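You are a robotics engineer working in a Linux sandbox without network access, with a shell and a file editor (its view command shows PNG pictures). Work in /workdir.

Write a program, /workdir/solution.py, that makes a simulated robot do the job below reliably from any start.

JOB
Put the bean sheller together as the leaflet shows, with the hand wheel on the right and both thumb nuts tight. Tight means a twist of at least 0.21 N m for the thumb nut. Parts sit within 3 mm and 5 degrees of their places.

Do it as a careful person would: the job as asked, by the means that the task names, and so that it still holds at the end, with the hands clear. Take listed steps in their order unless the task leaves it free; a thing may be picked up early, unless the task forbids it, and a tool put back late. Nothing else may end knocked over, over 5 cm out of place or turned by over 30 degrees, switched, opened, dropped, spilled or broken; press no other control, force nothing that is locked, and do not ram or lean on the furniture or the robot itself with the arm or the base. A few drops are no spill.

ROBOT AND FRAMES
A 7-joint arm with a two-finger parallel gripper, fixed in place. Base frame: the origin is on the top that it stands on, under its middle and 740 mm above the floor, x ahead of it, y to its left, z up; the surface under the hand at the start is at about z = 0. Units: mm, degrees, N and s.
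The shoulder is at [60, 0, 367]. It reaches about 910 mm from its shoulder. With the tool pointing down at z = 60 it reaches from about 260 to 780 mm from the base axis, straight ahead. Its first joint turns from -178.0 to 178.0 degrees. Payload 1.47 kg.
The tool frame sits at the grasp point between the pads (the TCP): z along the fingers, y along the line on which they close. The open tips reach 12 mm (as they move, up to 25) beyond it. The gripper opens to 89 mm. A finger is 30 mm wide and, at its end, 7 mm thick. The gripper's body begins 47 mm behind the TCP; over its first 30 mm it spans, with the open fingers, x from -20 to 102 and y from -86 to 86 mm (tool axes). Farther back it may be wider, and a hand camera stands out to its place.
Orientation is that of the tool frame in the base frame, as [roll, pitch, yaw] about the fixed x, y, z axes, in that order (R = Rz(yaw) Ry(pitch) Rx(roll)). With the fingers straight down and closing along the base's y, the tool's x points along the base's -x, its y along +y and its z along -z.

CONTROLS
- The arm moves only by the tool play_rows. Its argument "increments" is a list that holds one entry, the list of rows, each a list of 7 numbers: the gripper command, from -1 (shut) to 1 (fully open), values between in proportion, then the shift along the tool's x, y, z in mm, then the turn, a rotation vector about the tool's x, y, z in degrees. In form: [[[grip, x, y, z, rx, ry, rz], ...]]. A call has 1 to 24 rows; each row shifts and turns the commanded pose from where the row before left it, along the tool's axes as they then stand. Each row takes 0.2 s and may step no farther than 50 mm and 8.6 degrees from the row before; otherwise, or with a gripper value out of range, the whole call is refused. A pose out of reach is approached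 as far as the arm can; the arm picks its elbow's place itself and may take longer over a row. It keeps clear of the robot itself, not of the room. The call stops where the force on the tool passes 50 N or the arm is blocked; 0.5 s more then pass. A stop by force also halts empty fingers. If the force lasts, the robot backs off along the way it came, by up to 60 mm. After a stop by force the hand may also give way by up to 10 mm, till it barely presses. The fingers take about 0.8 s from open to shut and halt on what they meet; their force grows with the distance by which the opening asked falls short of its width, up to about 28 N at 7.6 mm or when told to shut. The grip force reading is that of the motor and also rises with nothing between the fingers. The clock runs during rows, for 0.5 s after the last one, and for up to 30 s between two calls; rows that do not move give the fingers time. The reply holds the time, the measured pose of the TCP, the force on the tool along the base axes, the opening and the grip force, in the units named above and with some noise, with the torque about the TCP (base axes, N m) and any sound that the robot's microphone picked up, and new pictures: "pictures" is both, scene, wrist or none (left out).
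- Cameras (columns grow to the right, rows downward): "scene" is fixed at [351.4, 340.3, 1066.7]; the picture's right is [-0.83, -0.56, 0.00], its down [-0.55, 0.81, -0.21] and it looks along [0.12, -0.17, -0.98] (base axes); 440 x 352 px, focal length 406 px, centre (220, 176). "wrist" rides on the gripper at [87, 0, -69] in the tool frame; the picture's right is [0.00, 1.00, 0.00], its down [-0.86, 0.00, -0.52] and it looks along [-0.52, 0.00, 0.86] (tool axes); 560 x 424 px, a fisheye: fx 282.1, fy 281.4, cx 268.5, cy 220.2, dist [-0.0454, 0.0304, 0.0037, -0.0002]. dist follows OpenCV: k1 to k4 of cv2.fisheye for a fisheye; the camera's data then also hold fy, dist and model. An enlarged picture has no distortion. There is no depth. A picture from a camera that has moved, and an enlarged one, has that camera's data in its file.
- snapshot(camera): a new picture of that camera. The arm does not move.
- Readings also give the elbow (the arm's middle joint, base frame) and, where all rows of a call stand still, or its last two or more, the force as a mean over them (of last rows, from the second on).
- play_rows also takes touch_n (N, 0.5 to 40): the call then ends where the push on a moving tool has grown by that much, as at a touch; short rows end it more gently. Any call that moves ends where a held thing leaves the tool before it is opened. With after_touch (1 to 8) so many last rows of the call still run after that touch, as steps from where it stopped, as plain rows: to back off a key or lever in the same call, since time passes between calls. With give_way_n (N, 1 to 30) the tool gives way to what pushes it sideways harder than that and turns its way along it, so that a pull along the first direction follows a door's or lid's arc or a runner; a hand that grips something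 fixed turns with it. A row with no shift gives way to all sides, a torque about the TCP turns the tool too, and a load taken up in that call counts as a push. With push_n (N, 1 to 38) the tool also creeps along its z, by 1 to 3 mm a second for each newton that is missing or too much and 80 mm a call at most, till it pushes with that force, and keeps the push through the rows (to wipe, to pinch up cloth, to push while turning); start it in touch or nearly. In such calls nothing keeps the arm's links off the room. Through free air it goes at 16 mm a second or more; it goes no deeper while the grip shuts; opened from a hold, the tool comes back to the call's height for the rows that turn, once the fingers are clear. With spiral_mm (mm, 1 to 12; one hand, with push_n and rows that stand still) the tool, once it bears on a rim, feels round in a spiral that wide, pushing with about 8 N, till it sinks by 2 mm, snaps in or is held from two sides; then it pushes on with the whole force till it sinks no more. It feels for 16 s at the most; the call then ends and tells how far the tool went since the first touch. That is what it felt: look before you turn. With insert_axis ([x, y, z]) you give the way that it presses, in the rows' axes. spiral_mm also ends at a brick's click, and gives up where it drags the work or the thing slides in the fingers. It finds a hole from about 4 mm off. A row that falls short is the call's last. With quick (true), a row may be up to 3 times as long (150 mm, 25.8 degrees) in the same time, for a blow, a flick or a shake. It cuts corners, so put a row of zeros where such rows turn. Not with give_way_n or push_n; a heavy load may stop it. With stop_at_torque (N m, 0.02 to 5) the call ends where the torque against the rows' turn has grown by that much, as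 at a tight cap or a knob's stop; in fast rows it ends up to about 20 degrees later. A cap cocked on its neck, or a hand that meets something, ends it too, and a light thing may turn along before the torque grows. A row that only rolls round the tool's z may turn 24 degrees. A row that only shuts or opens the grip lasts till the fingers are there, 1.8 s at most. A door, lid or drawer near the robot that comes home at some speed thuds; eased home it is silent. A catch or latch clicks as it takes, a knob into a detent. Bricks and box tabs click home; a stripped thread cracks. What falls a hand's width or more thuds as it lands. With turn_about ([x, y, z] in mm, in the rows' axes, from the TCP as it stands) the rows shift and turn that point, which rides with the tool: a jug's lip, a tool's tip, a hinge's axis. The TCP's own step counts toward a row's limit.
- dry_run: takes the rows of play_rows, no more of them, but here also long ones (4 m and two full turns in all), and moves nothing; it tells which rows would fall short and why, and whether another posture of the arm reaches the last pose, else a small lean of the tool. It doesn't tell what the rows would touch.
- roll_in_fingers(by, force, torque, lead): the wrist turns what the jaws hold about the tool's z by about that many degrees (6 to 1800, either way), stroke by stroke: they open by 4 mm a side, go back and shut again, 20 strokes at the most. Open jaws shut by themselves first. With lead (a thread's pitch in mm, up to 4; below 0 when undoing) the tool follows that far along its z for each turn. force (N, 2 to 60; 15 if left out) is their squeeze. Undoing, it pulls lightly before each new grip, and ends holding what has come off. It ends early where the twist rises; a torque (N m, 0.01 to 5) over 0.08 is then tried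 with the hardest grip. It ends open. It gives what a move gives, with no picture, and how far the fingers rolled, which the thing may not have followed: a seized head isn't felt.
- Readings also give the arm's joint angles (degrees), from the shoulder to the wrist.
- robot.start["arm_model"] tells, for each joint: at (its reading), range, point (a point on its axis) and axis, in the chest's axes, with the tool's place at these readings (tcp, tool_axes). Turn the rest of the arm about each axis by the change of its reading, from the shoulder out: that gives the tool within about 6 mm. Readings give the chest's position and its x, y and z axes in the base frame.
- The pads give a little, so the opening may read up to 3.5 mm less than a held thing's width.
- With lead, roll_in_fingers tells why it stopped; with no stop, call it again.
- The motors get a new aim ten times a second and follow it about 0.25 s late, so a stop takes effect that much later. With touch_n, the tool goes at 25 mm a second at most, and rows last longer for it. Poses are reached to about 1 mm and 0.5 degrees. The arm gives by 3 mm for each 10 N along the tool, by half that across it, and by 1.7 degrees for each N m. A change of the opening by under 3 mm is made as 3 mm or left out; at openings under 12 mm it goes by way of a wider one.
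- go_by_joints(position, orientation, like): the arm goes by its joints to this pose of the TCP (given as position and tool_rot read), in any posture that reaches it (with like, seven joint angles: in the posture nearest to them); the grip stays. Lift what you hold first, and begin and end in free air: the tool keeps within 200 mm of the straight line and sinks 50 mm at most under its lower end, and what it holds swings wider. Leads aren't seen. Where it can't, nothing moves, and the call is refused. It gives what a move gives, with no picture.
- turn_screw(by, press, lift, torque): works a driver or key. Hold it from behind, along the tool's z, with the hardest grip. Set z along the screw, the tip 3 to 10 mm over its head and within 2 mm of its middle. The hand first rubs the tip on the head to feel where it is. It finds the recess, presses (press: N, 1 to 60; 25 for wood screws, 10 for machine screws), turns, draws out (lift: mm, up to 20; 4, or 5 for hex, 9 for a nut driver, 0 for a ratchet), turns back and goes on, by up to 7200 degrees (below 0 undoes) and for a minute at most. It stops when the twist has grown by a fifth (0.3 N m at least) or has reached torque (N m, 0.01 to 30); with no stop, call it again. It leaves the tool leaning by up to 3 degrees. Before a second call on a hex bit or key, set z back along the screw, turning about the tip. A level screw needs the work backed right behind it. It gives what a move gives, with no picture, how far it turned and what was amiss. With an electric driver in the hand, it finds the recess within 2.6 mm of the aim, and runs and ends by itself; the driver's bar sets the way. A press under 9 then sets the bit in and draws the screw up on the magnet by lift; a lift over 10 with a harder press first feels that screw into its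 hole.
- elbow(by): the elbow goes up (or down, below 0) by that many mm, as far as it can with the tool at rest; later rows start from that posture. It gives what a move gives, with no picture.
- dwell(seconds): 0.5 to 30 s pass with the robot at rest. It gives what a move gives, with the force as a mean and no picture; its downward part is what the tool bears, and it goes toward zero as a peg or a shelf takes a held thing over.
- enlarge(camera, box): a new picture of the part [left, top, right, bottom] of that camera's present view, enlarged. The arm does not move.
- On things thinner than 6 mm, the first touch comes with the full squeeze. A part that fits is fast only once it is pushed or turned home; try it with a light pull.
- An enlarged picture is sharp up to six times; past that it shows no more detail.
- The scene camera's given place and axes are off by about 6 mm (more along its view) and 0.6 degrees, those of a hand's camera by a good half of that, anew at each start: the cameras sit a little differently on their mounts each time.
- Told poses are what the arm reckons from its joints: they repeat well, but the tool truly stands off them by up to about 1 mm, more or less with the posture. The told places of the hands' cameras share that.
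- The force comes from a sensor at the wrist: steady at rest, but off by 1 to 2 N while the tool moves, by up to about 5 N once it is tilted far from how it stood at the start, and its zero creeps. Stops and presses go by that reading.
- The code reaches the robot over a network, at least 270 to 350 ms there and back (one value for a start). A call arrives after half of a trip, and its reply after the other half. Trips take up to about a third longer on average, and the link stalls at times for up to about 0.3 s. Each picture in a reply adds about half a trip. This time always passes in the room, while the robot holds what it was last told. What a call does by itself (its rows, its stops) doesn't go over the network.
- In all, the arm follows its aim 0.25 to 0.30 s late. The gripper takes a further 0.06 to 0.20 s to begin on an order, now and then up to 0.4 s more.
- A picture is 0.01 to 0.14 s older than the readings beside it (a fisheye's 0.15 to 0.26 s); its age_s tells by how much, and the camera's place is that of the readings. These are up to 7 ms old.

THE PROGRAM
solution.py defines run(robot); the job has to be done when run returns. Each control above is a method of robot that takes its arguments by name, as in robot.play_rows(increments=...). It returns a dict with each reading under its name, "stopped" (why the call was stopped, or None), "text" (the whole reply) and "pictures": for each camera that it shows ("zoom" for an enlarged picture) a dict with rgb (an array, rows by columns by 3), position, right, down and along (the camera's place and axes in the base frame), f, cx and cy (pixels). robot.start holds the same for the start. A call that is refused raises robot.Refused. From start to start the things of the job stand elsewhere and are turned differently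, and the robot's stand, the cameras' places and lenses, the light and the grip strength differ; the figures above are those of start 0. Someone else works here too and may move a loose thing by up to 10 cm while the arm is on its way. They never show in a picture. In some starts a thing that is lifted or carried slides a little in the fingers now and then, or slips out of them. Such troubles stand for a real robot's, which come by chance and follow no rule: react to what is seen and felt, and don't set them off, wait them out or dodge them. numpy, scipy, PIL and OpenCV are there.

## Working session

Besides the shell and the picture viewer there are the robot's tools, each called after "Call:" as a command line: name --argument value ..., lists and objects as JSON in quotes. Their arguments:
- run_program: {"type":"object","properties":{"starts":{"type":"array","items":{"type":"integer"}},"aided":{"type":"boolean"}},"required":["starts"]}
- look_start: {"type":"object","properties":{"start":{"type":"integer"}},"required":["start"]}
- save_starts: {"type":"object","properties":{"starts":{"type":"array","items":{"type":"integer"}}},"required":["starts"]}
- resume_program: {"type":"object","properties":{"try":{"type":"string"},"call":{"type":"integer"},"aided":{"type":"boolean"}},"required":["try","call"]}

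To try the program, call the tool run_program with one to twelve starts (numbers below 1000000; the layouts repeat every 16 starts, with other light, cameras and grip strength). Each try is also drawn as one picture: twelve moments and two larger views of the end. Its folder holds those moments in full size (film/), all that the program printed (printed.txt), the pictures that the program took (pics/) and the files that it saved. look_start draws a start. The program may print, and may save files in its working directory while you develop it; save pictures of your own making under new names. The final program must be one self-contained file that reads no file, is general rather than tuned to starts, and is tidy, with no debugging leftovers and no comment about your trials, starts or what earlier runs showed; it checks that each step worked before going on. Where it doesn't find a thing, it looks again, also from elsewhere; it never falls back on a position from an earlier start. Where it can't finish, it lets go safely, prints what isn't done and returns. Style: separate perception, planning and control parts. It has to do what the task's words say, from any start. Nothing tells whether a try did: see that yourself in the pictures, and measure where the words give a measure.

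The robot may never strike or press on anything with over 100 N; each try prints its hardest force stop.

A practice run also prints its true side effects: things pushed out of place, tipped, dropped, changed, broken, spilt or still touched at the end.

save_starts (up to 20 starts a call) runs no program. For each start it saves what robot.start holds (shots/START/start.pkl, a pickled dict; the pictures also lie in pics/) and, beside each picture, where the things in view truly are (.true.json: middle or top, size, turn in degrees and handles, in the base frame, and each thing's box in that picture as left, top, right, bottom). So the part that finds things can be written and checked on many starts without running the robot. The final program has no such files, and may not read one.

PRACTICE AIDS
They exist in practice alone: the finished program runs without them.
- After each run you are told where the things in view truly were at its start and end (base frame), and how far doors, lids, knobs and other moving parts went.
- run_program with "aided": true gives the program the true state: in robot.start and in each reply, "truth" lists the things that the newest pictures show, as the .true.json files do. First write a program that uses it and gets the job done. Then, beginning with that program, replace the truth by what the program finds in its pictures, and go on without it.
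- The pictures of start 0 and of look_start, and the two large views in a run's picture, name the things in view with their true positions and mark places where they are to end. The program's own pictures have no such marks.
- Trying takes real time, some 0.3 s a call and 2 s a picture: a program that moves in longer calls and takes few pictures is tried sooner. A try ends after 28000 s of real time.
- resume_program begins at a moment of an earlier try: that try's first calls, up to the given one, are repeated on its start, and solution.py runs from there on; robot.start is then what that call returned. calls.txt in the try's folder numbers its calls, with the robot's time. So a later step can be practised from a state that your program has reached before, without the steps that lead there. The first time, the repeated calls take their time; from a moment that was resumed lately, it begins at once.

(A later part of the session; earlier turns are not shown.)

```bash
cd /workdir && cat src/24_chart.py
```

```text
# --------------------------------------------------------------------------
# Perception: colours, and a chart of the table from many pictures
# --------------------------------------------------------------------------

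WOOD, GREEN, BRASS, BROWN, BLACK, PALE, OTHER, UNSEEN = range(8)
LABELS = {"green": GREEN, "brass": BRASS, "brown": BROWN, "black": BLACK,
          "grey": PALE, "cream": PALE, "white": PALE, "steel": PALE}
FLOORS = {FRAME.shape: BASE_TOP, REST.shape: 4.0}  # the heights at which a fallen part may lie on these


def hues(rgb):
    """Red and blue against green, in logarithms, which shade does not change and a colour cast only shifts."""
    logs = np.log(rgb + 6.0)
    return logs[..., [0, 2]] - logs[..., [1]]


class Palette:
    """Sorts pixels into the job's materials by how their hue differs from the table's."""
    HUES = {WOOD: (0, 0), GREEN: (-0.68, 0.12), BRASS: (0.13, -0.48), BROWN: (0.13, -0.08), PALE: (-0.14, 0.25)}
    SCALE = np.array([1, 0.45])

    def __init__(self, views):
        ring = np.vstack([circle(SHOULDER * X, radius) for radius in range(220, 420, 8)])
        ring = ring[ring[:, 0] > 100]
        seen = [hues(view.sample(pixels[view.shows(pixels, 10)][None]))[0]
                for view in views if view.shows(pixels := view.project(ring), 10).any()]
        seen = np.vstack(seen)
        alike = np.linalg.norm((seen[::7, None] - seen) * self.SCALE, axis=2) < 0.03
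        self.table = np.median(seen[alike[alike.sum(1).argmax()]], axis=0)

    def labels(self, view):
        hue = (hues(view.smooth) - self.table) * self.SCALE
        wood = hue[np.linalg.norm(hue, axis=-1) < 0.07]
        if wood.size > 0.2 * hue.size:
            hue -= np.median(wood, axis=0)
        misses = np.array([np.linalg.norm(hue - self.SCALE * own, axis=-1) for own in self.HUES.values()])
        labels = np.array(list(self.HUES), np.uint8)[misses.argmin(0)]
        labels[misses.min(0) > 0.3] = OTHER
        light = view.smooth.mean(-1)
        usual = np.percentile(light[labels == WOOD] if (labels == WOOD).mean() > 0.05 else light, 60)
        labels[(labels == PALE) & (light < 0.47 * usual)] = BLACK
        labels[(labels == WOOD) & (light < 0.25 * usual)] = BLACK
        glare = (labels == PALE) & (view.smooth[..., 0] > 232) & (hue[..., 1] < 0.085)
        fringe = (labels == PALE) & grown(labels == GREEN, 2)
        labels[glare | fringe | view.outside | grown(silhouette(view.hidden_by + ROBOT_BASE, view), 4)] = UNSEEN
        return labels


def grown(mask, pixels):
    return cv2.dilate(mask.astype(np.uint8), np.ones((2 * pixels + 1,) * 2)) > 0


def silhouette(bodies, camera, label=None):
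    """The pixels that (shape, pose) pairs cover, or only their pieces of one material."""
    mask = np.zeros(camera.size[::-1], np.uint8)
    for shape, place in bodies:
        for piece, colour in zip(shape.pieces if camera.fisheye is None else shape.wires, shape.colours):
            points = carry(place, piece)
            points = points[carry(inverse(camera.camera), points)[:, 2] > 5]
            if len(points) > 2 and label in (None, LABELS[colour]):
                pixels = np.clip(camera.project(points), -5000, 5000)
                cv2.fillConvexPoly(mask, cv2.convexHull(np.round(pixels * 8).astype(np.int32)), 1, shift=3)
    return mask > 0


def strike_out(labels, view, bodies):
    """Take the pixels that known (shape, pose) pairs account for out of a picture's labels."""
    for shape, place in bodies:
        margin = int(2 * view.pixels_per_mm(place[:3, 3])) + 3
        for label in {LABELS[colour] for colour in shape.colours}:
            covered = grown(silhouette([(shape, place)], view, label), margin)
            labels[covered & ((labels == label) | (shape is LEAFLET.shape))] = UNSEEN


def best_match(evidence, inside, rim):
    """Where a mask has most evidence inside it and least on a rim round it: the contrast and the mask's corner."""
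    ring = grown(inside, rim) & ~inside
    template = (inside / inside.sum() - ring / ring.sum()).astype(np.float32)
    _, contrast, _, corner = cv2.minMaxLoc(cv2.matchTemplate(evidence.astype(np.float32), template, cv2.TM_CCORR))
    return contrast, np.array(corner)


def agreement(thing, views, labels):
    """The share of a thing's silhouette that has its colour in the views, less that share just outside."""
    own, counts = LABELS[thing.kind.colour], np.zeros((2, 2))
    for view, image in zip(views, labels):
        inside = silhouette([thing.body], view, own)
        ring = grown(inside, int(2 * view.pixels_per_mm(thing.middle)) + 2) & ~inside
        counts += [[(image[zone] == own).sum(), (image[zone] != UNSEEN).sum()] for zone in (inside, ring)]
    inside, outside = counts[:, 0] / np.maximum(counts[:, 1], 1)
    return inside - outside


class Evidence:
    """Where a view shows a kind's colour, at a size at which its silhouettes are quickly matched."""
    RIM, BORDER = 4, 30

    def __init__(self, kind, view, labels, middle):
        self.shape, self.own = kind.shape, LABELS[kind.colour]
        self.camera = view.resized(32 / (kind.shape.radius * view.pixels_per_mm(middle)))
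        shares = np.where(labels == UNSEEN, 0.4, labels == self.own).astype(np.float32)
        self.shares = np.pad(cv2.resize(shares, tuple(self.camera.size), interpolation=cv2.INTER_AREA),
                             self.BORDER, constant_values=0.4)

    def match(self, place):
        """The best contrast of a pose's silhouette anywhere in the picture, and the ray through its middle there."""
        mask, pixel = silhouette([(self.shape, place)], self.camera, self.own), self.camera.project(carry(place, self.shape.middle))
        if not mask.any():
            return 0.0, self.camera.rays(pixel)
        left, top, width, height = cv2.boundingRect(mask.astype(np.uint8))
        contrast, corner = best_match(self.shares, np.pad(mask[top:top + height, left:left + width], self.RIM), self.RIM)
        return contrast, self.camera.rays(pixel + corner + self.RIM - self.BORDER - (left, top))


def shifted_to_suit(kind, place, evidences):
    """A pose moved to where its silhouettes suit the views, keeping its height if there is but one; and its contrast."""
    middle = carry(place, kind.shape.middle)
    contrasts, rays = zip(*(evidence.match(place) for evidence in evidences))
    across = [np.eye(3) - np.outer(ray, ray) for ray in rays] + [1e-5 * np.diag(Z)]
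    points = [evidence.camera.camera[:3, 3] for evidence in evidences] + [middle]
    crossing = np.linalg.solve(sum(across), sum(matrix @ point for matrix, point in zip(across, points)))
    apart = max(np.linalg.norm(matrix @ (crossing - point)) for matrix, point in zip(across, points))
    return np.mean(contrasts) - 0.5 * apart / kind.shape.radius, pose(crossing - middle) @ place


def likely_places(kind, poses, evidences, yaw_step, count):
    """Turn poses about the vertical and shift them to suit the views' colours; the best few that differ."""
    matches = [shifted_to_suit(kind, nudged(place, carry(place, kind.shape.middle), np.r_[0, 0, 0, Z * np.radians(yaw)]), evidences)
               for place in poses for yaw in range(0, 360, yaw_step)]
    chosen = []
    for contrast, place in sorted(matches, key=lambda match: -match[0]):
        if contrast > 0.2 and len(chosen) < count and all(kind.angle_apart(place, other) > 1.5 * yaw_step for other in chosen):
            chosen.append(place)
    return chosen


class Chart:
    """The table as a grid of cells, with what each wide picture shows on and over them."""
    CELL = 4.0
    LEVELS = (10, 22, 36)
    TALLEST = 280

    def __init__(self, views, palette):
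        self.views, self.palette, self.known = views, palette, []
        self.labels = [palette.labels(view) for view in views]
        xs, ys = np.meshgrid(np.arange(-500, 1100, self.CELL), np.arange(-1000, 1000, self.CELL))
        self.cells = np.stack([xs, ys, 0 * xs], -1)
        self.sights = {level: self._sights(self.cells + level * Z) for level in (0, *self.LEVELS)}
        self.bare = (self._read(self.labels, self.sights[0]) == WOOD).any(0)
        self.edges = self._table_edges()
        self.on_table = self._within(self.cells, 8)
        self.walls = [edge for edge in self.edges if self._is_wall(*edge)]
        for view, labels in zip(views, self.labels):
            self._strike_out_walls(labels, view)

    def _within(self, points, margin):
        return np.all([points @ normal > offset + margin for normal, offset in self.edges], axis=0)

    def _is_wall(self, normal, offset):
        """Whether an edge is far from the robot's side of the table, and more than the limit of sight."""
        beyond = self._within(self.cells, -40) & (self.cells @ normal < offset - 10)
        seen = self._read(self.labels, [sight[beyond] for sight in self.sights[0]])
        return offset < -350 and (seen == PALE).any(0).sum() > 0.3 * beyond.sum()

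    def _strike_out_walls(self, labels, view):
        rows, columns = np.nonzero(labels == PALE)
        beyond = ~self._within(view.on_level(np.c_[columns, rows], 0), 8)
        labels[rows[beyond], columns[beyond]] = UNSEEN

    def _sights(self, points):
        """For each view, the index of each point's pixel; that of the dark corner for points that it shows badly."""
        sights = []
        for view in self.views:
            pixels, way = np.round(view.project(points)).astype(np.int32), points - view.camera[:3, 3]
            shown = view.shows(pixels) & (np.linalg.norm(way[..., :2], axis=-1) < -2 * way[..., 2])
            sights.append(np.where(shown, pixels[..., 1] * view.size[0] + pixels[..., 0], 0).astype(np.int32))
        return sights

    @staticmethod
    def _read(images, sights):
        return np.array([image.ravel()[sight] for image, sight in zip(images, sights)])

    def _table_edges(self):
        """The sides of the rectangle round the bare table, each as (inward normal, offset)."""
        wood = cv2.morphologyEx(self.bare.astype(np.uint8), cv2.MORPH_OPEN, np.ones((5, 5)))
        _, patches, sizes, _ = cv2.connectedComponentsWithStats(wood)
        points = self.cells[patches == 1 + sizes[1:, cv2.CC_STAT_AREA].argmax()]
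        angle = cv2.minAreaRect(points[:, :2].astype(np.float32))[2]
        normals = [turn(Z, angle + quarter)[:3, 0] for quarter in (0, 90, 180, 270)]
        return [(normal, (points @ normal).min()) for normal in normals]

    def claim(self, bodies):
        """Put the pixels of recognised (shape, pose) pairs down to them, so that they count for nothing else."""
        self.known += bodies
        for view, labels in zip(self.views, self.labels):
            strike_out(labels, view, bodies)

    def recognise(self, kind, cells, view, riders):
        """The thing of this kind that a close view shows at a patch of cells, or None.

        `riders` gives the (shape, pose) pairs that are built into it, for a pose of the thing.
        """
        labels, spot, fits = self.palette.labels(view), cells.mean(0) * (1, 1, 0), []
        self._strike_out_walls(labels, view)
        strike_out(labels, view, self.known)
        floors = [0] + [FLOORS[shape] for shape, place in self.known
                        if shape in FLOORS and shape.distance(carry(inverse(place), [spot + Z]))[0] < 15]
        poses = [kind.lying(kind.upright), *kind.cradled, *map(kind.lying, kind.fallen)]
        for floor, (rank, resting) in itertools.product(floors, enumerate(poses)):
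            for contrast, place in likely_places(kind, pose(spot + floor * Z) @ resting, view, labels):
                if contrast > 0.2:
                    place = search(kind.shape, place, view, self.known + riders(place), 8, 8)
                    fit = refine(kind.shape, place, [view], self.known + riders(place), ON_TABLE)
                    thing = Thing(kind, fit.place)
                    merit = fit.support + agreement(thing, [view], [labels]) + agreement(thing, self.views, self.labels)
                    fits.append((merit - 0.1 * (rank > len(kind.cradled)), fit.support, thing))
        merit, support, thing = max(fits, key=lambda fit: fit[0], default=(0, 0, None))
        return thing if merit > 1.4 and support > 0.35 else None

    def spots(self, kind):
        """Patches of cells where the pictures agree on this kind's colour, with their size against its own."""
        length, width, _ = kind.shape.high - kind.shape.low
        found = []
        for level in self.LEVELS:
            seen = self._read(self.labels, self.sights[level])
            votes = (seen == LABELS[kind.colour]).sum(0)
            agreed = (votes >= 2) & (votes >= 0.6 * (seen != UNSEEN).sum(0)) & self.on_table
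            agreed = cv2.morphologyEx(agreed.astype(np.uint8), cv2.MORPH_OPEN, np.ones((2, 2)))
            count, patches = cv2.connectedComponents(cv2.morphologyEx(agreed, cv2.MORPH_CLOSE, np.ones((3, 3))))
            found += [self.cells[patches == number] + level * Z for number in range(1, count)]
        sized = [(cells, len(cells) * self.CELL ** 2 / (length * width)) for cells in found]
        return [(cells, size) for cells, size in sized if 0.1 < size < 6]

    def leaflets(self):
        """The leaflets that stand along the table's edges, found from the patches of table that they hide."""
        known = self.on_table & (self._read(self.labels, self.sights[0]) != UNSEEN).any(0)
        evidence, half, found = np.where(self.bare, 0, np.where(known, 1, 0.4)), 64, []
        nearby = self.cells[:2 * half + 1, :2 * half + 1] - self.cells[half, half]

        def footprint(points):
            return (np.abs(points[..., :2]) < LEAFLET.shape.high[:2]).all(-1)

        def match(normal, offset, skew):
            facing, strip = turn(Z, heading(normal) + 90 + skew), evidence * (self.cells @ normal - offset < 320)
            contrast, (column, row) = best_match(np.pad(strip, half, constant_values=0.4),
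                                                 footprint(nearby @ facing[:3, :3]), 3)
            return contrast, pose(self.cells[row, column]) @ facing

        for _ in range(3):
            contrast, place = max((match(*edge, skew) for edge in self.edges for skew in range(-12, 13, 2)),
                                  key=lambda entry: entry[0])
            if contrast < 0.5:
                break
            evidence[footprint(carry(inverse(place), self.cells))] = 0
            found.append(Thing(LEAFLET, refine(LEAFLET.shape, place, self.views, (), Leeway((8, 8, 0.3), (0.1, 0.1, 2))).place))
        return found

    def clutter(self):
        """Blocks, as (shape, pose) pairs, that stand for all on the table that is not claimed."""
        seen = self._read(self.labels, self.sights[0])
        claimed = [grown(silhouette(self.known, view), 4) for view in self.views]
        hidden = (seen != WOOD) & (seen != UNSEEN) & ~self._read(claimed, self.sights[0])
        taken = (hidden.sum(0) >= 2) & ~self.bare & self.on_table
        feet = self.cells[cv2.morphologyEx(taken.astype(np.uint8), cv2.MORPH_OPEN, np.ones((3, 3))) > 0]
        levels = np.arange(20, self.TALLEST + 1, 20)
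        clear = (self._read(self.labels, self._sights(feet[:, None] + levels[:, None] * Z)) == WOOD).any(0)
        heights = np.where(clear.any(1), levels[clear.argmax(1)], self.TALLEST)
        tiles, tile_of = np.unique(feet // 32, axis=0, return_inverse=True)
        blocks = []
        for members in (tile_of.ravel() == tile for tile in range(len(tiles))):
            low, high = feet[members].min(0) - self.CELL, feet[members].max(0) + self.CELL
            corners = box((low[0], high[0]), (low[1], high[1]), (0, heights[members].max()))
            blocks.append((Shape([("grey", corners)]), np.eye(4)))
        return blocks
```

```bash
cd /workdir && cat src/40_kin.py src/42_plan.py
```

```text
# --------------------------------------------------------------------------
# Planning: the arm's kinematics
# --------------------------------------------------------------------------

SHOULDER = np.array([60.0, 0, 367])
JOINT_POINTS = SHOULDER + np.array([(0, 0, 0), (0, 0, 0), (0, 0, 293), (52.5, 0, 293), (-25, 0, 635.5),
                                    (-25, 0, 635.5), (-101, 0, 732.5)])
JOINT_AXES = np.array([Z, Y, Z, Y, Z, Y, Z])
JOINT_LOW = np.array([-165, -110, -165, 4, -168, -88, -166])
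JOINT_HIGH = np.array([165, 112, 165, 179, 168, 168, 166])
ARM_BALLS = [(3, (52.5, 0, 293), 75), (4, (-25, 0, 380), 60), (4, (-25, 0, 470), 55), (5, (-25, 0, 560), 70),
             (5, (-25, 0, 635.5), 80), (6, (-101, 0, 635.5), 65)]
TOOL_AT_ZERO = pose(SHOULDER + (-101, 0, 882.3), np.diag([-1.0, -1, 1]))
POINTING_DOWN = pose(rotation=np.diag([-1.0, 1, -1]))
CAMERA_ON_TOOL = pose((87, 0, -68.5), unit(np.array([Y, (-0.855, 0, -0.5185), (-0.5185, 0, 0.855)])).T)


def forward(joints):
    """The tool's pose for seven joint angles, and the centres of the balls that stand for the arm."""
    links = [np.eye(4)]
    for point, axis, angle in zip(JOINT_POINTS, JOINT_AXES, joints):
        links.append(links[-1] @ pose(point) @ turn(axis, angle) @ pose(-point))
    balls = [carry(links[link], SHOULDER + point) for link, point, _ in ARM_BALLS]
    return links[-1] @ TOOL_AT_ZERO, np.array(balls)


def postures(tool):
    """Joint angles that reach a pose, one set for each of many angles of the last joint."""
    tool_x, tool_y, along = tool[:3, :3].T
    on_axis = tool[:3, 3] - 246.8 * along
    outward = on_axis - SHOULDER
    in_plane = np.arctan2(-(outward @ tool_y), outward @ tool_x)
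    last = np.tile(in_plane + np.radians(np.arange(-180, 180, 1.5)), 2)
    branch = np.repeat([1, -1], len(last) // 2)[:, None]
    offset = np.cos(last)[:, None] * tool_x - np.sin(last)[:, None] * tool_y
    sixth_axis = np.cross(offset, along)
    to_wrist = outward - 76 * offset
    span = np.linalg.norm(to_wrist, axis=1)
    upper, lower = np.hypot(293, 52.5), np.hypot(342.5, 77.5)
    with np.errstate(invalid="ignore"):
        fourth = (np.arccos((span ** 2 - upper ** 2 - lower ** 2) / (2 * upper * lower))
                  + np.arctan2(52.5, 293) + np.arctan2(77.5, 342.5))
        cos4, sin4 = np.cos(fourth)[:, None], np.sin(fourth)[:, None]
        across, ahead = 52.5 * cos4 - 293 * sin4 - 77.5, 52.5 * sin4 + 293 * cos4 + 342.5
        flat = to_wrist - sixth_axis * np.einsum("ij,ij->i", to_wrist, sixth_axis)[:, None]
        share = ahead / np.linalg.norm(flat, axis=1, keepdims=True)
        fifth_axis = unit(flat) * share + np.cross(sixth_axis, unit(flat)) * branch * np.sqrt(1 - share ** 2)
    forearm_x = (to_wrist - fifth_axis * ahead) / across
    fourth_axis = np.cross(fifth_axis, forearm_x)
    third_axis = fifth_axis * cos4 - forearm_x * sin4

    def swing(start, end, axis):
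        return np.arctan2((np.cross(start, end) * axis).sum(-1), (start * end).sum(-1))

    lean = np.where((np.cross(Z, third_axis) * fourth_axis).sum(1) >= 0, 1, -1)
    second_axis = unit(np.cross(Z, third_axis)) * lean[:, None]
    joints = wrap(np.degrees(np.stack([
        swing(Y, second_axis, Z), swing(Z, third_axis, second_axis), swing(second_axis, fourth_axis, third_axis),
        fourth, swing(fourth_axis, sixth_axis, fifth_axis), swing(fifth_axis, along, sixth_axis), last], 1)))
    return joints[((joints >= JOINT_LOW) & (joints <= JOINT_HIGH)).all(1)]


def awkwardness(joints):
    """How far postures are from the plain one: elbow up, wrist unturned, joints off their limits."""
    joints = np.atleast_2d(joints)
    room = np.minimum(joints - JOINT_LOW, JOINT_HIGH - joints)
    return ((joints[:, 2] / 25) ** 2 + np.minimum((joints[:, 4] / 45) ** 2, 5)
            + (np.maximum(1 - room / 12, 0) ** 2).sum(1) + 0.3 * (joints[:, 6] / 150) ** 2)


def posture(tool, near=None):
    """The best joint angles for a pose, or those nearest to given ones; None if out of reach."""
    options = postures(tool)
    if not len(options):
        return None
    cost = awkwardness(options) if near is None else ((options - near) ** 2).sum(1)
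    return options[cost.argmin()]


def posture_change(start, end):
    """The largest turn of a link between two postures; an upright upper arm has its two turns in common."""
    change, lean = end - start, np.radians(start[1] + end[1]) / 2
    return np.abs([change[0] + change[2] * np.cos(lean), change[1], change[2] * np.sin(lean), *change[3:]]).max()


# --------------------------------------------------------------------------
# Planning: free room, grips and routes
# --------------------------------------------------------------------------

TRAVEL_HEIGHT = 138.0
LIFT = 12.0
STEEPEST = 62.0
LOOK_HEIGHT, SWEEP_HEIGHT = 330.0, 400.0
PRESS_OPENING = 13.5
NUT_OPENING = 35.0
NUT_TIPS = 7.0  # mm of the finger tips over the foot of a tight nut
BALL_RADII = np.array([radius for _, _, radius in ARM_BALLS], float)
TUCKED = posture(shift(400, 0, 400) @ turn(Z, 180) @ POINTING_DOWN)


@lru_cache(maxsize=None)
def hand_points(opening):
    fingers = finger_pieces(opening)
    return np.vstack([surface_points(fingers[0::3] + fingers[1::3], 5),
                      surface_points(fingers[2::3] + [HAND_BODY], 7), surface_points(HAND_FITTINGS, 14)])


class Room:
    """Tells how much room the robot has to spare, beyond a margin round each thing, less `grace`."""
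    AMPLE = 25.0

    def __init__(self, world, without=None, grace=0.0):
        margins = {FRAME: 1.0, REST: 2.0, LEAFLET: 4.0}
        solids = [(*thing.body, margins.get(thing.kind, 3.0)) for thing in world.things if thing is not without]
        solids += [(*body, 1.0) for body in world.built_bodies(without)] + [(*body, 6.0) for body in world.clutter]
        solids += [(*body, 2.0) for body in ROBOT_BASE]
        self.solids = [(shape, inverse(place), margin - grace) for shape, place, margin in solids]
        self.middles = np.array([carry(place, shape.middle) for shape, place, _ in solids])
        self.radii = np.array([shape.radius + margin for shape, _, margin in solids])
        self.walls = [(normal, offset + 15 - grace) for normal, offset in world.walls]

    def spare(self, points, radii=0.0):
        radii = np.broadcast_to(radii, len(points))
        least = min([self.AMPLE] + [(points @ normal - radii).min() - offset for normal, offset in self.walls])
        nearest = np.clip(self.middles, points.min(0), points.max(0))
        close = np.linalg.norm(nearest - self.middles, axis=1) - self.radii - radii.max() < self.AMPLE
        for shape, to_shape, margin in itertools.compress(self.solids, close):
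            if shape is ARM_BASE and radii.any():
                continue
            local = carry(to_shape, points)
            near = np.maximum(shape.low - local, local - shape.high).max(1) - radii - margin < least
            if near.any():
                least = min(least, (shape.distance(local[near]) - radii[near]).min() - margin)
        return least

    def for_hand(self, tool, opening):
        points = carry(tool, hand_points(round(opening)))
        return self.spare(points) if points[:, 2].min() > 1.5 else -1.0

    def for_load(self, tool, load):
        return self.spare(carry(tool @ load.place, load.kind.shape.skin)) if load else self.AMPLE

    def for_arm(self, joints):
        return self.spare(forward(joints)[1], BALL_RADII)

    def plainest(self, options):
        """The least awkward of these postures that leaves the arm room, or None."""
        ranked = options[awkwardness(options).argsort()]
        return next((joints for joints in ranked[:60:3] if self.for_arm(joints) > 5), None)


def lowest_point(tool, opening, load=None):
    hand = carry(tool, hand_points(round(opening)))[:, 2].min()
    return min(hand, load.kind.shape.lowest(tool @ load.place)) if load else hand


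def raised(tool, opening, load=None):
    """The pose straight over or under this one at which the hand and its load are free to travel."""
    return shift(z=TRAVEL_HEIGHT - lowest_point(tool, opening, load)) @ tool


def tilt(tool):
    return angle_between(tool[:3, 2], -Z)


def between(start, end, step=15.0):
    count = int(np.linalg.norm(end[:3, 3] - start[:3, 3]) / step) + 1
    return [blend(start, end, i / count) for i in range(count + 1)]


@dataclass
class Station:
    """A pose for the tool among the things, and the pose and posture above from which it gets there."""
    tool: np.ndarray
    hover: np.ndarray
    joints: np.ndarray
    cost: float


def station(room, tool, hover, opening, low=None):
    """The station for a straight way between hover and tool, or None if that is blocked or out of reach."""
    spare = room.for_hand(tool, opening)
    if spare <= 0:
        return None
    low = room.plainest(postures(tool)) if low is None else low
    high = None if low is None else posture(hover, low)
    if high is None or posture_change(low, high) > 60:
        return None
    for place in between(tool, hover)[1:]:
        spare = min(spare, room.for_hand(place, opening))
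        if spare <= 0:
            return None
    spare = min(spare, room.for_arm(low), room.for_arm(high))
    cost = tilt_cost(tool) + awkwardness([low, high]).max() + 3 * (1 - min(spare / 12, 1)) ** 2
    return Station(tool, hover, high, cost) if spare > 0 else None


def tilt_cost(tool):
    return (tilt(tool) / 25) ** 2


def table_station(room, kind, place, grip):
    """The station at which a part that lies at this place is picked up or put down."""
    tool, load = place @ grip.tool, Load(kind, inverse(grip.tool), grip)
    if tilt(tool) > STEEPEST or not clears(kind, grip):
        return None
    hover = tool @ shift(z=(TRAVEL_HEIGHT - lowest_point(tool, grip.width, load)) / tool[2, 2])
    found = station(room, tool, hover, grip.opening)
    if found and all(room.for_load(step, load) > -1.5 for step in between(shift(z=LIFT) @ tool, hover)):
        return found
    return None


@lru_cache(maxsize=None)
def clears(kind, grip):
    """Whether the hand keeps off the part itself, but for the pads' faces."""
    return kind.shape.distance(carry(grip.tool, hand_points(round(grip.width + 5)))).min() > 1.0


def seat_station(room, seat, place, load):
    """The station at which a held part goes straight down to where it is let go."""
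    tool, opening = shift(z=seat.release) @ place @ inverse(load.place), load.grip.width + 8
    hover = raised(tool, opening, load)
    if tilt(tool) > 50 or room.for_load(hover, load) <= 0:
        return None
    return station(room, tool, hover, opening)


def deepest_push(room, tool, load):
    """How near to a seated pose the tool may push a part that drags, and so slides back in the fingers."""
    return next(height for height in range(-5, 80) if room.for_hand(shift(z=height) @ tool, load.grip.width + 8) > 0)


def press_station(room, place, near):
    """The station at which the finger tips, astride the posts, bear on a seated bearing's flanges."""
    stations = []
    for lean, flip in itertools.product((0, -8, 8, -16, 16, -30, 30), (90, -90)):
        tips = place @ shift(z=BEARING_HEIGHT) @ turn(X, lean) @ turn(Z, flip) @ POINTING_DOWN
        tool = shift(z=15 * np.sin(np.radians(abs(lean)))) @ tips @ shift(z=-tip_reach(PRESS_OPENING))
        found = station(room, tool, raised(tool, PRESS_OPENING), PRESS_OPENING + 2)
        if found:
            stations.append((found.cost + 0.2 * abs(lean) + 0.004 * np.abs(found.joints - near).max(), found))
    return min(stations, key=lambda entry: entry[0])[1] if stations else None


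def plan_strokes(room, place):
    """The station at which the strokes on a thumb nut begin, and how many degrees each may turn."""
    grip = place @ shift(z=NUT_TIPS + tip_reach(NUT_OPENING - 7)) @ POINTING_DOWN
    middle = room.plainest(np.vstack([postures(grip @ turn(Z, yaw)) for yaw in (0, 180)]) * (1, 1, 1, 1, 1, 1, 0))
    if middle is None:
        return None, 0
    stroke = [np.r_[middle[:6], last] for last in range(-130, 131, 10)]
    runs = itertools.groupby(stroke, lambda joints: room.for_hand(forward(joints)[0], NUT_OPENING) > 0)
    for run in sorted((list(run) for free, run in runs if free), key=len, reverse=True):
        for first, joints in enumerate(run[:-3]):
            tool = forward(joints)[0]
            found = station(room, tool, raised(tool, NUT_OPENING), NUT_OPENING, joints)
            if found:
                return found, 10 * (len(run) - first - 1)
    return None, 0


@dataclass
class Transfer:
    """One pick and place; `seat` is None where the part is only set down in a better way."""
    thing: Thing
    grip: Grip
    pick: Station
    goal: np.ndarray
    put: Station
    seat: Seat
    cost: float


def best_transfer(room, thing, grips, goals, put_station, seat=None):
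    """The cheapest way to bring a thing to one of the goal poses with one of the grips."""
    options = [(grip.cost + tilt_cost(thing.place @ grip.tool) + tilt_cost(goal @ grip.tool), grip, goal)
               for grip in grips if tilt(thing.place @ grip.tool) < STEEPEST
               for goal in goals if tilt(goal @ grip.tool) < STEEPEST]
    picks, puts, best = {}, {}, None
    for least, grip, goal in sorted(options, key=lambda option: option[0]):
        if best and least >= best.cost - 1:
            break
        if grip not in picks:
            picks[grip] = table_station(room, thing.kind, thing.place, grip)
        if not picks[grip]:
            continue
        key = (grip.width, *np.round(goal @ grip.tool, 1).flat)
        if key not in puts:
            puts[key] = put_station(goal, grip)
        if puts[key]:
            cost = grip.cost + picks[grip].cost + puts[key].cost
            if not best or cost < best.cost:
                best = Transfer(thing, grip, picks[grip], goal, puts[key], seat, cost)
    return best


def plan_fitting(world, thing, seat, shunned=()):
    room, kind = Room(world, thing), thing.kind
    return best_transfer(room, thing, [grip for grip in kind.grips if grip.fits and grip not in shunned],
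                         [world.frame.place @ seat.place @ same for same in kind.alike],
                         lambda goal, grip: seat_station(room, seat, goal, Load(kind, inverse(grip.tool), grip)), seat)


def free_spots(world, room, thing):
    """Spots in easy reach with room for the part and for the hand above it, the nearer ones first."""
    spots = []
    for radius, bearing in itertools.product(range(280, 601, 30), range(-90, 91, 5)):
        spot = carry(pose(SHOULDER * X) @ turn(Z, bearing), radius * X)
        if all(spot @ normal - offset > 90 for normal, offset in world.table_edges):
            low = room.spare(np.array([spot + 20 * Z]), max(thing.kind.shape.radius, 30) + 20)
            high = room.spare(circle(spot + 110 * Z, 75), 25)
            if min(low, high) > 0:
                way = np.linalg.norm(spot - thing.middle) + np.linalg.norm(spot - world.frame.middle)
                spots.append((0.1 * way - 3 * (low + high) + 0.3 * abs(radius - 400), spot))
    chosen = []
    for _, spot in sorted(spots, key=lambda entry: entry[0]):
        if all(np.linalg.norm(spot - other) > 70 for other in chosen + [thing.middle]):
            chosen.append(spot)
    return chosen[:3]


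def resting_poses(kind, attitude, spot):
    return [pose(spot) @ turn(Z, yaw) @ kind.lying(attitude) @ same
            for yaw in range(0, 360, 45) for same in kind.alike if abs(same[2, 2]) < 0.999 or same[0, 0] > 0.999]


def plan_setting_down(world, thing, shunned=()):
    """Move a part that can't be built in as it lies to a free spot, as near to upright as one move allows."""
    room, kind = Room(world, thing), thing.kind
    grips = [grip for grip in kind.grips if grip not in shunned]
    leaning = angle_between(thing.place[:3, 2], Z)
    attitudes = [kind.upright] + [fallen for fallen in kind.fallen if angle_between(fallen[:3, 2], Z) < leaning - 45]
    for attitude, spot in itertools.product(attitudes, free_spots(world, room, thing)):
        transfer = best_transfer(room, thing, grips, resting_poses(kind, attitude, spot),
                                 lambda goal, grip: table_station(room, kind, goal, grip))
        if transfer:
            return transfer
    return None


def plan_putting_aside(world, tool):
    """A pose on the table for the held part, and the station for it; None if there is no room."""
    room, kind = Room(world), world.load.kind
    grip = replace(world.load.grip, tool=inverse(world.load.place))
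    spots = free_spots(world, room, Thing(kind, tool @ world.load.place))
    for attitude, spot in itertools.product([kind.upright] + kind.fallen, spots):
        options = [(goal, table_station(room, kind, goal, grip)) for goal in resting_poses(kind, attitude, spot)]
        if any(found for _, found in options):
            return min((option for option in options if option[1]), key=lambda option: option[1].cost)
    return None


def over_table(azimuth, radius, height):
    """The tool pointing down at a place given about the arm's first axis, with the camera to its left."""
    return pose(SHOULDER * X) @ turn(Z, azimuth) @ shift(radius, 0, height) @ turn(Z, 90) @ POINTING_DOWN


def sweep(room, radius, roll, arm):
    """Postures along an arc high over the table, beginning at the end that is nearer to the hand."""
    tools = [over_table(azimuth, radius, SWEEP_HEIGHT) @ turn(Z, roll) for azimuth in range(-98, 95, 24)]
    arc = [joints for tool in tools if room.for_hand(tool, arm.opening) > 20
           and (joints := posture(tool)) is not None and room.for_arm(joints) > 20]
    return arc[::-1] if heading(arm.tool[:3, 3] - SHOULDER) > 0 else arc


def lookouts(room, target, opening):
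    """Postures from which the hand camera sees a point well, each from another side."""
    way, found = target - SHOULDER, []
    radius = np.clip(np.hypot(*way[:2]), 330, 600)
    bases = [posture(over_table(heading(way) + aside, radius - back, LOOK_HEIGHT))
             for back, aside in ((0, 0), (80, 0), (0, 15), (0, -15), (160, 0), (0, 30), (0, -30))]
    for last in (0, 120, -120, 60, -60):
        for joints in (np.r_[base[:6], last] for base in bases if base is not None):
            tool = forward(joints)[0]
            right, down, along = carry(inverse(tool @ CAMERA_ON_TOOL), target)
            in_view = -0.8 * along < down < 0.1 * along and np.hypot(right, down) < along
            if in_view and min(room.for_hand(tool, opening), room.for_arm(joints)) > 10:
                found.append(joints)
                break
    return found


def plan_route(room, start, end, opening, load=None):
    """Postures that lead from one posture to another by straight moves of the joints, or None."""
    def spare(joints):
        tool, balls = forward(joints)
        return min(room.for_hand(tool, opening), room.for_load(tool, load), room.spare(balls, BALL_RADII),
                   lowest_point(tool, opening, load) - TRAVEL_HEIGHT + 16)

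    def free(a, b):
        if (*a, *b) not in tested:
            wanted = min(8.0, spare(a) - 1, spare(b) - 1)
            count = int(np.abs((b - a) * (1, 1, 1, 1, 0.5, 0.5, 0.25)).max() / 1.5) + 2
            tested[(*a, *b)] = all(spare(joints) > wanted for joints in np.linspace(a, b, count)[1:-1])
        return tested[(*a, *b)]

    def escapes(joints):
        tool, tucked = forward(joints)[0], np.r_[heading(forward(joints)[0][:3, 3] - SHOULDER), TUCKED[1:6], joints[6]]
        higher = [(posture(shift(z=rise) @ tool, joints), rise) for rise in (40, 100, 180, 260)]
        ways = [([], 0)] + [([high], rise) for high, rise in higher if high is not None and spare(high) > 0]
        if spare(tucked) > 0:
            ways += [(way + [tucked], cost + 300) for way, cost in ways]
        return ways

    tested = {}
    pairs = sorted(itertools.product(escapes(start), escapes(end)), key=lambda pair: pair[0][1] + pair[1][1])
    for (out, _), (back, _) in pairs:
        route = [start, *out, *back[::-1], end]
        if all(free(a, b) for a, b in zip(route, route[1:])):
            return [joints for a, b in zip(route, route[1:])
                    for joints in np.linspace(a, b, int(np.abs(b - a)[:4].max() / 50) + 2)[1:]]
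    return None
```

```bash
cd /workdir && cat src/50_arm.py src/55_scout.py
```

```text
# --------------------------------------------------------------------------
# Control: the arm, the fingers and the hand camera
# --------------------------------------------------------------------------

class Trouble(Exception):
    """A step did not work."""


class Blocked(Trouble):
    """The arm has no free way to where it should go, and has not moved."""


class Arm:
    """Moves the robot and keeps its readings; `aim` is the pose that it was last told."""
    FULL_OPENING = 88.8
    GIVE, SIDE_GIVE = 0.3, 0.15  # mm that the arm yields for each newton, along the tool and across it

    def __init__(self, robot):
        self.robot, self.command = robot, 1.0
        self._note(robot.start)
        self.aim, self.zero = self.tool, self.wrench
        self.camera = Camera(robot.start["pictures"]["wrist"])
        self.camera_on_tool = inverse(self.tool) @ self.camera.told

    def _note(self, reply):
        self.tool = pose(reply["position"], Rotation.from_euler("xyz", reply["tool_rot"], degrees=True).as_matrix())
        self.joints = np.array(reply["joint angles"], float)
        self.wrench = np.r_[reply.get("mean force", reply["force"]), reply["moment"]]
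        self.opening, self.stopped, self.at_rest = reply["grip_width"], reply["stopped"], False

    def _near(self, target, distance, angle):
        miss = offset_between(target, self.tool, target[:3, 3])
        return np.linalg.norm(miss[:3]) < distance and np.linalg.norm(miss[3:]) < np.radians(angle)

    def _play(self, places, **options):
        """Play one row for each pose. Rows count to a tenth, so each makes up for the rounding before it."""
        rows, start = [], self.aim
        for place in places:
            change = inverse(self.aim) @ place
            row = np.round(np.r_[change[:3, 3], np.degrees(rotation_vector(change))], 1)
            self.aim = self.aim @ twist(np.r_[row[:3], np.radians(row[3:])])
            rows.append([self.command, *row.tolist()])
        self._note(self.robot.play_rows(increments=[rows], **options))
        if self.stopped and "row's line" in self.stopped:
            way = self.aim[:3, 3] - start[:3, 3]
            self.aim = blend(start, self.aim, (self.tool[:3, 3] - start[:3, 3]) @ way / max(way @ way, 1e-6))
        elif self.stopped:
            self.aim = self.tool
        return not self.stopped

    def line(self, target, step=30.0, **options):
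        """Go straight to a pose, in rows no longer than `step`, and tell whether the tool got there."""
        way = offset_between(self.aim, target, self.aim[:3, 3])
        count = int(max(np.linalg.norm(way[:3]) / step, np.degrees(np.linalg.norm(way[3:])) / 6)) + 1
        places = [blend(self.aim, target, (i + 1) / count) for i in range(count)]
        if not all(self._play(places[first:first + 24], **options) for first in range(0, count, 24)):
            return False
        if not self._near(target, 2.5, 1.5):
            self.settle()
        return self._near(target, 2.5, 1.5)

    def roll(self, degrees, advance=0.0, **options):
        """Turn about the tool's own axis while advancing along it."""
        count = int(abs(degrees) / 20) + 1
        shares = np.arange(1, count + 1) / count
        return self._play([self.aim @ shift(z=advance * share) @ turn(Z, degrees * share) for share in shares], **options)

    def roll_back(self, start):
        """Go back to a pose from which the tool has rolled on, by the way that it came."""
        rolled = (heading((inverse(start) @ self.aim)[:3, 0]) + 30) % 360 - 30
        count = int(abs(rolled) / 22) + 1
        drift = self.aim @ turn(Z, -rolled)
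        self._play([drift @ turn(Z, rolled * share) for share in np.linspace(1, 0, count + 1)[1:]] + [start])

    def home_in(self, target):
        """Go to a pose and work off what the arm misses it by."""
        self.line(target, 10)
        for _ in range(4):
            self.settle()
            if np.linalg.norm((self.tool - target)[:2, 3]) < 0.2:
                break
            self.aim = self.tool
            self._play([target])
        self.settle()
        self.aim = self.tool

    def push_on(self, step, row):
        """Push `step` mm further down in rows no longer than `row`, yielding to what pushes sideways."""
        target, count = shift(*np.clip(self.push[:2] * self.SIDE_GIVE, -2, 2), -step) @ self.aim, int(np.ceil(step / row))
        self._play([blend(self.aim, target, (i + 1) / count) for i in range(count)])
        return not self.stopped or "left the tool" in self.stopped

    def push_down(self, height, most, slowly_below):
        """Push down until the tool is as low as `height` or the force reaches `most`."""
        for _ in range(80):
            left = self.tool[2, 3] - height
            step = np.clip(min((most + 3 - self.push[2]) * self.GIVE, left + 1), 1.5, 4)
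            if left < 0.4 or self.push[2] >= most or not self.push_on(step, 0.5 if self.tool[2, 3] < slowly_below else 2):
                break

    def lever(self, point):
        """How far beside a point, on its level, the upward force on the tool bears."""
        moment = 1000 * self.push[3:] + np.cross(self.tool[:3, 3] - point, self.push[:3])
        return np.cross(Z, moment) / max(self.push[2], 1)

    def ease_off(self):
        """Take back a push, so that the tool stays where it is but no longer presses."""
        self.line(pose(self.tool[:3, 3], self.aim[:3, :3]), 4)

    def rise_to(self, height):
        return self.line(shift(z=max(height - self.aim[2, 3], 0)) @ self.aim)

    def swing(self, joints):
        """Go to a posture by the joints, or along the same way by rows if that is refused."""
        target = forward(joints)[0]
        try:
            self._note(self.robot.go_by_joints(
                position=target[:3, 3].tolist(), like=joints.tolist(),
                orientation=Rotation.from_matrix(target[:3, :3]).as_euler("xyz", degrees=True).tolist()))
        except self.robot.Refused:
            way = np.linspace(self.joints, joints, int(np.abs(joints - self.joints).max() / 25) + 2)[1:]
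            return all(self.line(forward(step)[0]) for step in way)
        self.aim = self.tool if self.stopped else target
        if not self._near(target, 3, 2):
            self.settle()
        return self._near(target, 3, 2)

    def settle(self):
        """Let the arm come to rest."""
        if not self.at_rest:
            self._note(self.robot.dwell(seconds=0.5))
            self.at_rest = True
            if not self._near(self.aim, 0.9, 0.7) and np.linalg.norm(self.push[:3]) < 2.5:
                self.aim = self.tool

    def tare(self, readings=1):
        self.settle()
        wrenches = [self.wrench]
        while len(wrenches) < readings:
            self.at_rest = False
            self.settle()
            wrenches.append(self.wrench)
        self.zero = np.mean(wrenches, axis=0)

    @property
    def push(self):
        """The force and torque on the tool since it was last tared."""
        return self.wrench - self.zero

    def open_to(self, width):
        self.command = round(float(np.clip(2 * width / self.FULL_OPENING - 1, -1, 1)), 2)
        self._play([self.aim])

    def shut(self):
        self.open_to(0)

    def _view(self, reply, name):
        return View(reply["pictures"][name], self.camera.mount, [(hand_shape(round(self.opening)), self.tool)])

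    def look(self):
        self.settle()
        return self._view(self.robot.snapshot(camera="wrist"), "wrist")

    def look_closely(self, points, margin):
        """An enlarged picture of these points and the margin (mm) round them."""
        self.settle()
        camera = self.camera
        camera.told = self.tool @ self.camera_on_tool
        pixels = camera.project(points)
        middle = (pixels.min(0) + pixels.max(0)) / 2
        if not camera.shows(middle, 5):
            return self.look()
        half = np.maximum(np.ptp(pixels, axis=0) / 2 + margin * camera.pixels_per_mm(points.mean(0)), 35)
        corners = np.r_[np.maximum(middle - half, 0), np.minimum(middle + half, camera.size)]
        return self._view(self.robot.enlarge(camera="wrist", box=corners.astype(int).tolist()), "zoom")


def check_load(arm, world):
    if world.load and arm.opening < min(world.load.grip.width - 6, 8):
        name, world.load = world.load.kind.name, None
        raise Trouble(f"the {name} slipped out of the fingers")


def travel(arm, world, joints):
    """Go to a posture by a free route."""
    route = plan_route(Room(world), arm.joints, joints, arm.opening, world.load)
    if route is None:
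        raise Blocked("the arm has no free way")
    for step in route:
        arrived = arm.swing(step)
        check_load(arm, world)
        if not arrived:
            raise Trouble("the arm did not get where it was sent")


# --------------------------------------------------------------------------
# Control: looking for things and measuring them
# --------------------------------------------------------------------------

class Scout:
    """Takes the pictures that keep the world up to date."""
    KINDS = (GUARD, DRIVE_ROLLER, PRESSURE_ROLLER, REST, BEARING, NUT, CHUTE)
    SWEEPS = ((330, 0), (480, 0), (400, 180))  # the radius of the hand's arc, and the camera's turn

    def __init__(self, arm, world):
        self.arm, self.world = arm, world
        self.palette, self.calibrated = None, False

    def held(self):
        load = self.world.load
        return [(load.kind.shape, self.arm.tool @ load.place)] if load else []

    def survey(self, needed):
        """Find all things afresh, and look again from elsewhere while a needed kind is missing."""
        views = self.look_round() if self.palette is None else []
        for radius, roll in self.SWEEPS:
            for joints in sweep(Room(self.world), radius, roll, self.arm):
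                with suppress(Blocked):
                    travel(self.arm, self.world, joints)
                    views.append(self.look())
            if self.identify(views) and self.world.of_kind(needed):
                return
        if not self.world.of_kind(FRAME):
            raise Trouble("the frame is not to be seen")

    def look(self):
        view = self.arm.look()
        view.hidden_by += self.held()
        return view

    def look_round(self):
        """Learn the table's colour and the walls' places from where the hand starts."""
        self.arm.rise_to(SWEEP_HEIGHT)
        views = []
        for last in (-120, 0, 120):
            self.arm.swing(np.r_[self.arm.joints[:6], last])
            views.append(self.look())
        self.palette = Palette(views)
        self.chart(views)
        return views

    def chart(self, views):
        """Chart the table, taking all on it for clutter but the leaflets and the frame as it was last seen."""
        world = self.world
        for view in views:
            view.mount = self.arm.camera.mount
        chart = Chart(views, self.palette)
        leaflets = chart.leaflets()
        chart.claim([leaflet.body for leaflet in leaflets])
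        world.things, world.clutter = world.of_kind(FRAME) + leaflets, chart.clutter()
        world.table_edges, world.walls = chart.edges, chart.walls
        return chart

    def identify(self, views):
        """Work out what the views show, with a closer look at each thing; False if the frame is not among them."""
        world, chart = self.world, self.chart(views)
        frame = self.find(FRAME, chart, [])
        if frame is None:
            return False
        world.things = world.of_kind(LEAFLET) + [frame]
        if not self.calibrated:
            self.calibrate()
            chart = self.chart(views)
        chart.claim([frame.body] + world.built_bodies())
        for kind in self.KINDS:
            tried = []
            while world.lacking(kind) > 0 and (thing := self.find(kind, chart, tried)):
                world.things.append(thing)
                chart.claim([thing.body])
        world.clutter = chart.clutter()
        return True

    def find(self, kind, chart, tried):
        """Look closely at the likely spots for a kind of thing until one shows it, noting those that don't."""
        world = self.world
        near = world.frame.middle if world.of_kind(FRAME) else 400 * X
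        riders = world.riders if kind is FRAME else lambda place: []
        spots = sorted(chart.spots(kind), key=lambda spot: abs(np.log(spot[1]))
                       + np.linalg.norm(spot[0].mean(0) - near) / 300)
        for cells, _ in spots:
            middle = cells.mean(0)
            if len(tried) >= 10 or any(np.linalg.norm((middle - other)[:2]) < kind.shape.radius for other in tried):
                continue
            for joints in lookouts(Room(world), middle, self.arm.opening)[:2]:
                with suppress(Blocked):
                    travel(self.arm, world, joints)
                    view = self.arm.look_closely(np.vstack([cells, circle(middle, kind.shape.radius)]), 22)
                    view.hidden_by += self.held()
                    if thing := chart.recognise(kind, cells, view, riders):
                        return thing
            tried.append(middle)
        return None

    def calibrate(self):
        """Find the camera's true seat on the hand, from pictures of the frame."""
        frame, views = self.world.frame, []
        for joints in sorted(lookouts(Room(self.world), frame.middle, self.arm.opening)[:3], key=lambda j: -j[6]):
            travel(self.arm, self.world, joints)
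            views.append(self.arm.look_closely(carry(frame.place, FRAME.shape.corners), 16))
        self.arm.camera.mount, frame.place = calibrate(FRAME.shape, frame.place, views)
        self.calibrated = True

    def measure(self, thing):
        """Measure a thing afresh from where the hand is."""
        shape, others = thing.kind.shape, self.world.bodies(thing) + self.held()
        view = self.arm.look_closely(carry(thing.place, shape.corners), 14)
        fit = refine(shape, search(shape, thing.place, view, others, 9, 6), [view], others, ON_TABLE)
        if fit.support < CONVINCING:
            raise Trouble(f"the {thing.kind.name} is not where it was")
        thing.place = fit.place

    def measure_load(self):
        """Measure how the held part sits between the pads."""
        self.arm.settle()
        (shape, guess), = self.held()
        view, axes = self.arm.look_closely(carry(guess, shape.corners), 14), self.arm.tool[:3, [2, 0, 1]]
        for reach, swing in ((6, 8), (14, 30)):
            fit = refine(shape, search(shape, guess, view, (), reach, swing, axes), [view], (),
                         Leeway((4, 4, 0.5), (0.7, 0.7, 4), axes))
            if fit.support >= CONVINCING:
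                self.world.load.place = inverse(self.arm.tool) @ fit.place
                return
        raise Trouble(f"the {self.world.load.kind.name} has moved in the fingers")

    def align(self):
        """Measure the held part and the frame just under it in one picture, where their errors cancel."""
        self.arm.settle()
        frame, ((shape, guess),) = self.world.frame, self.held()
        corners = carry(guess, shape.corners)
        view = self.arm.look_closely(np.vstack([corners, corners - 11 * Z]), 16)
        fit = refine(shape, guess, [view], self.world.bodies(),
                     Leeway((1, 1, 0.5), (0.7, 0.7, 1.5), self.arm.tool[:3, [2, 0, 1]]))
        if fit.support < 0.7:
            self.measure_load()
        else:
            self.world.load.place = inverse(self.arm.tool) @ fit.place
        frame.place = refine(FRAME.shape, frame.place, [view], self.world.bodies(frame) + self.held(),
                             Leeway((1, 1, 0.3), (0.03, 0.03, 0.1))).place

    def inspect(self, seat, place):
        """The pose of the part that is in a seat or on its way there, or None if there is none."""
        shape, seated, others = seat.kind.shape, self.world.frame.place @ place, self.world.bodies(seat)
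        corners = carry(seated, shape.corners)
        view = self.arm.look_closely(np.vstack([corners, corners + seat.entry * Z]), 12)
        fits = [refine(shape, shift(z=height) @ seated, [view], others, Leeway((0.5, 0.5, 2), (1.5, 1.5, 1.5)))
                for height in np.arange(0, seat.entry, 3)]
        fit = max(fits, key=lambda fit: fit.support)
        return fit.place if fit.support >= CONVINCING else None
```

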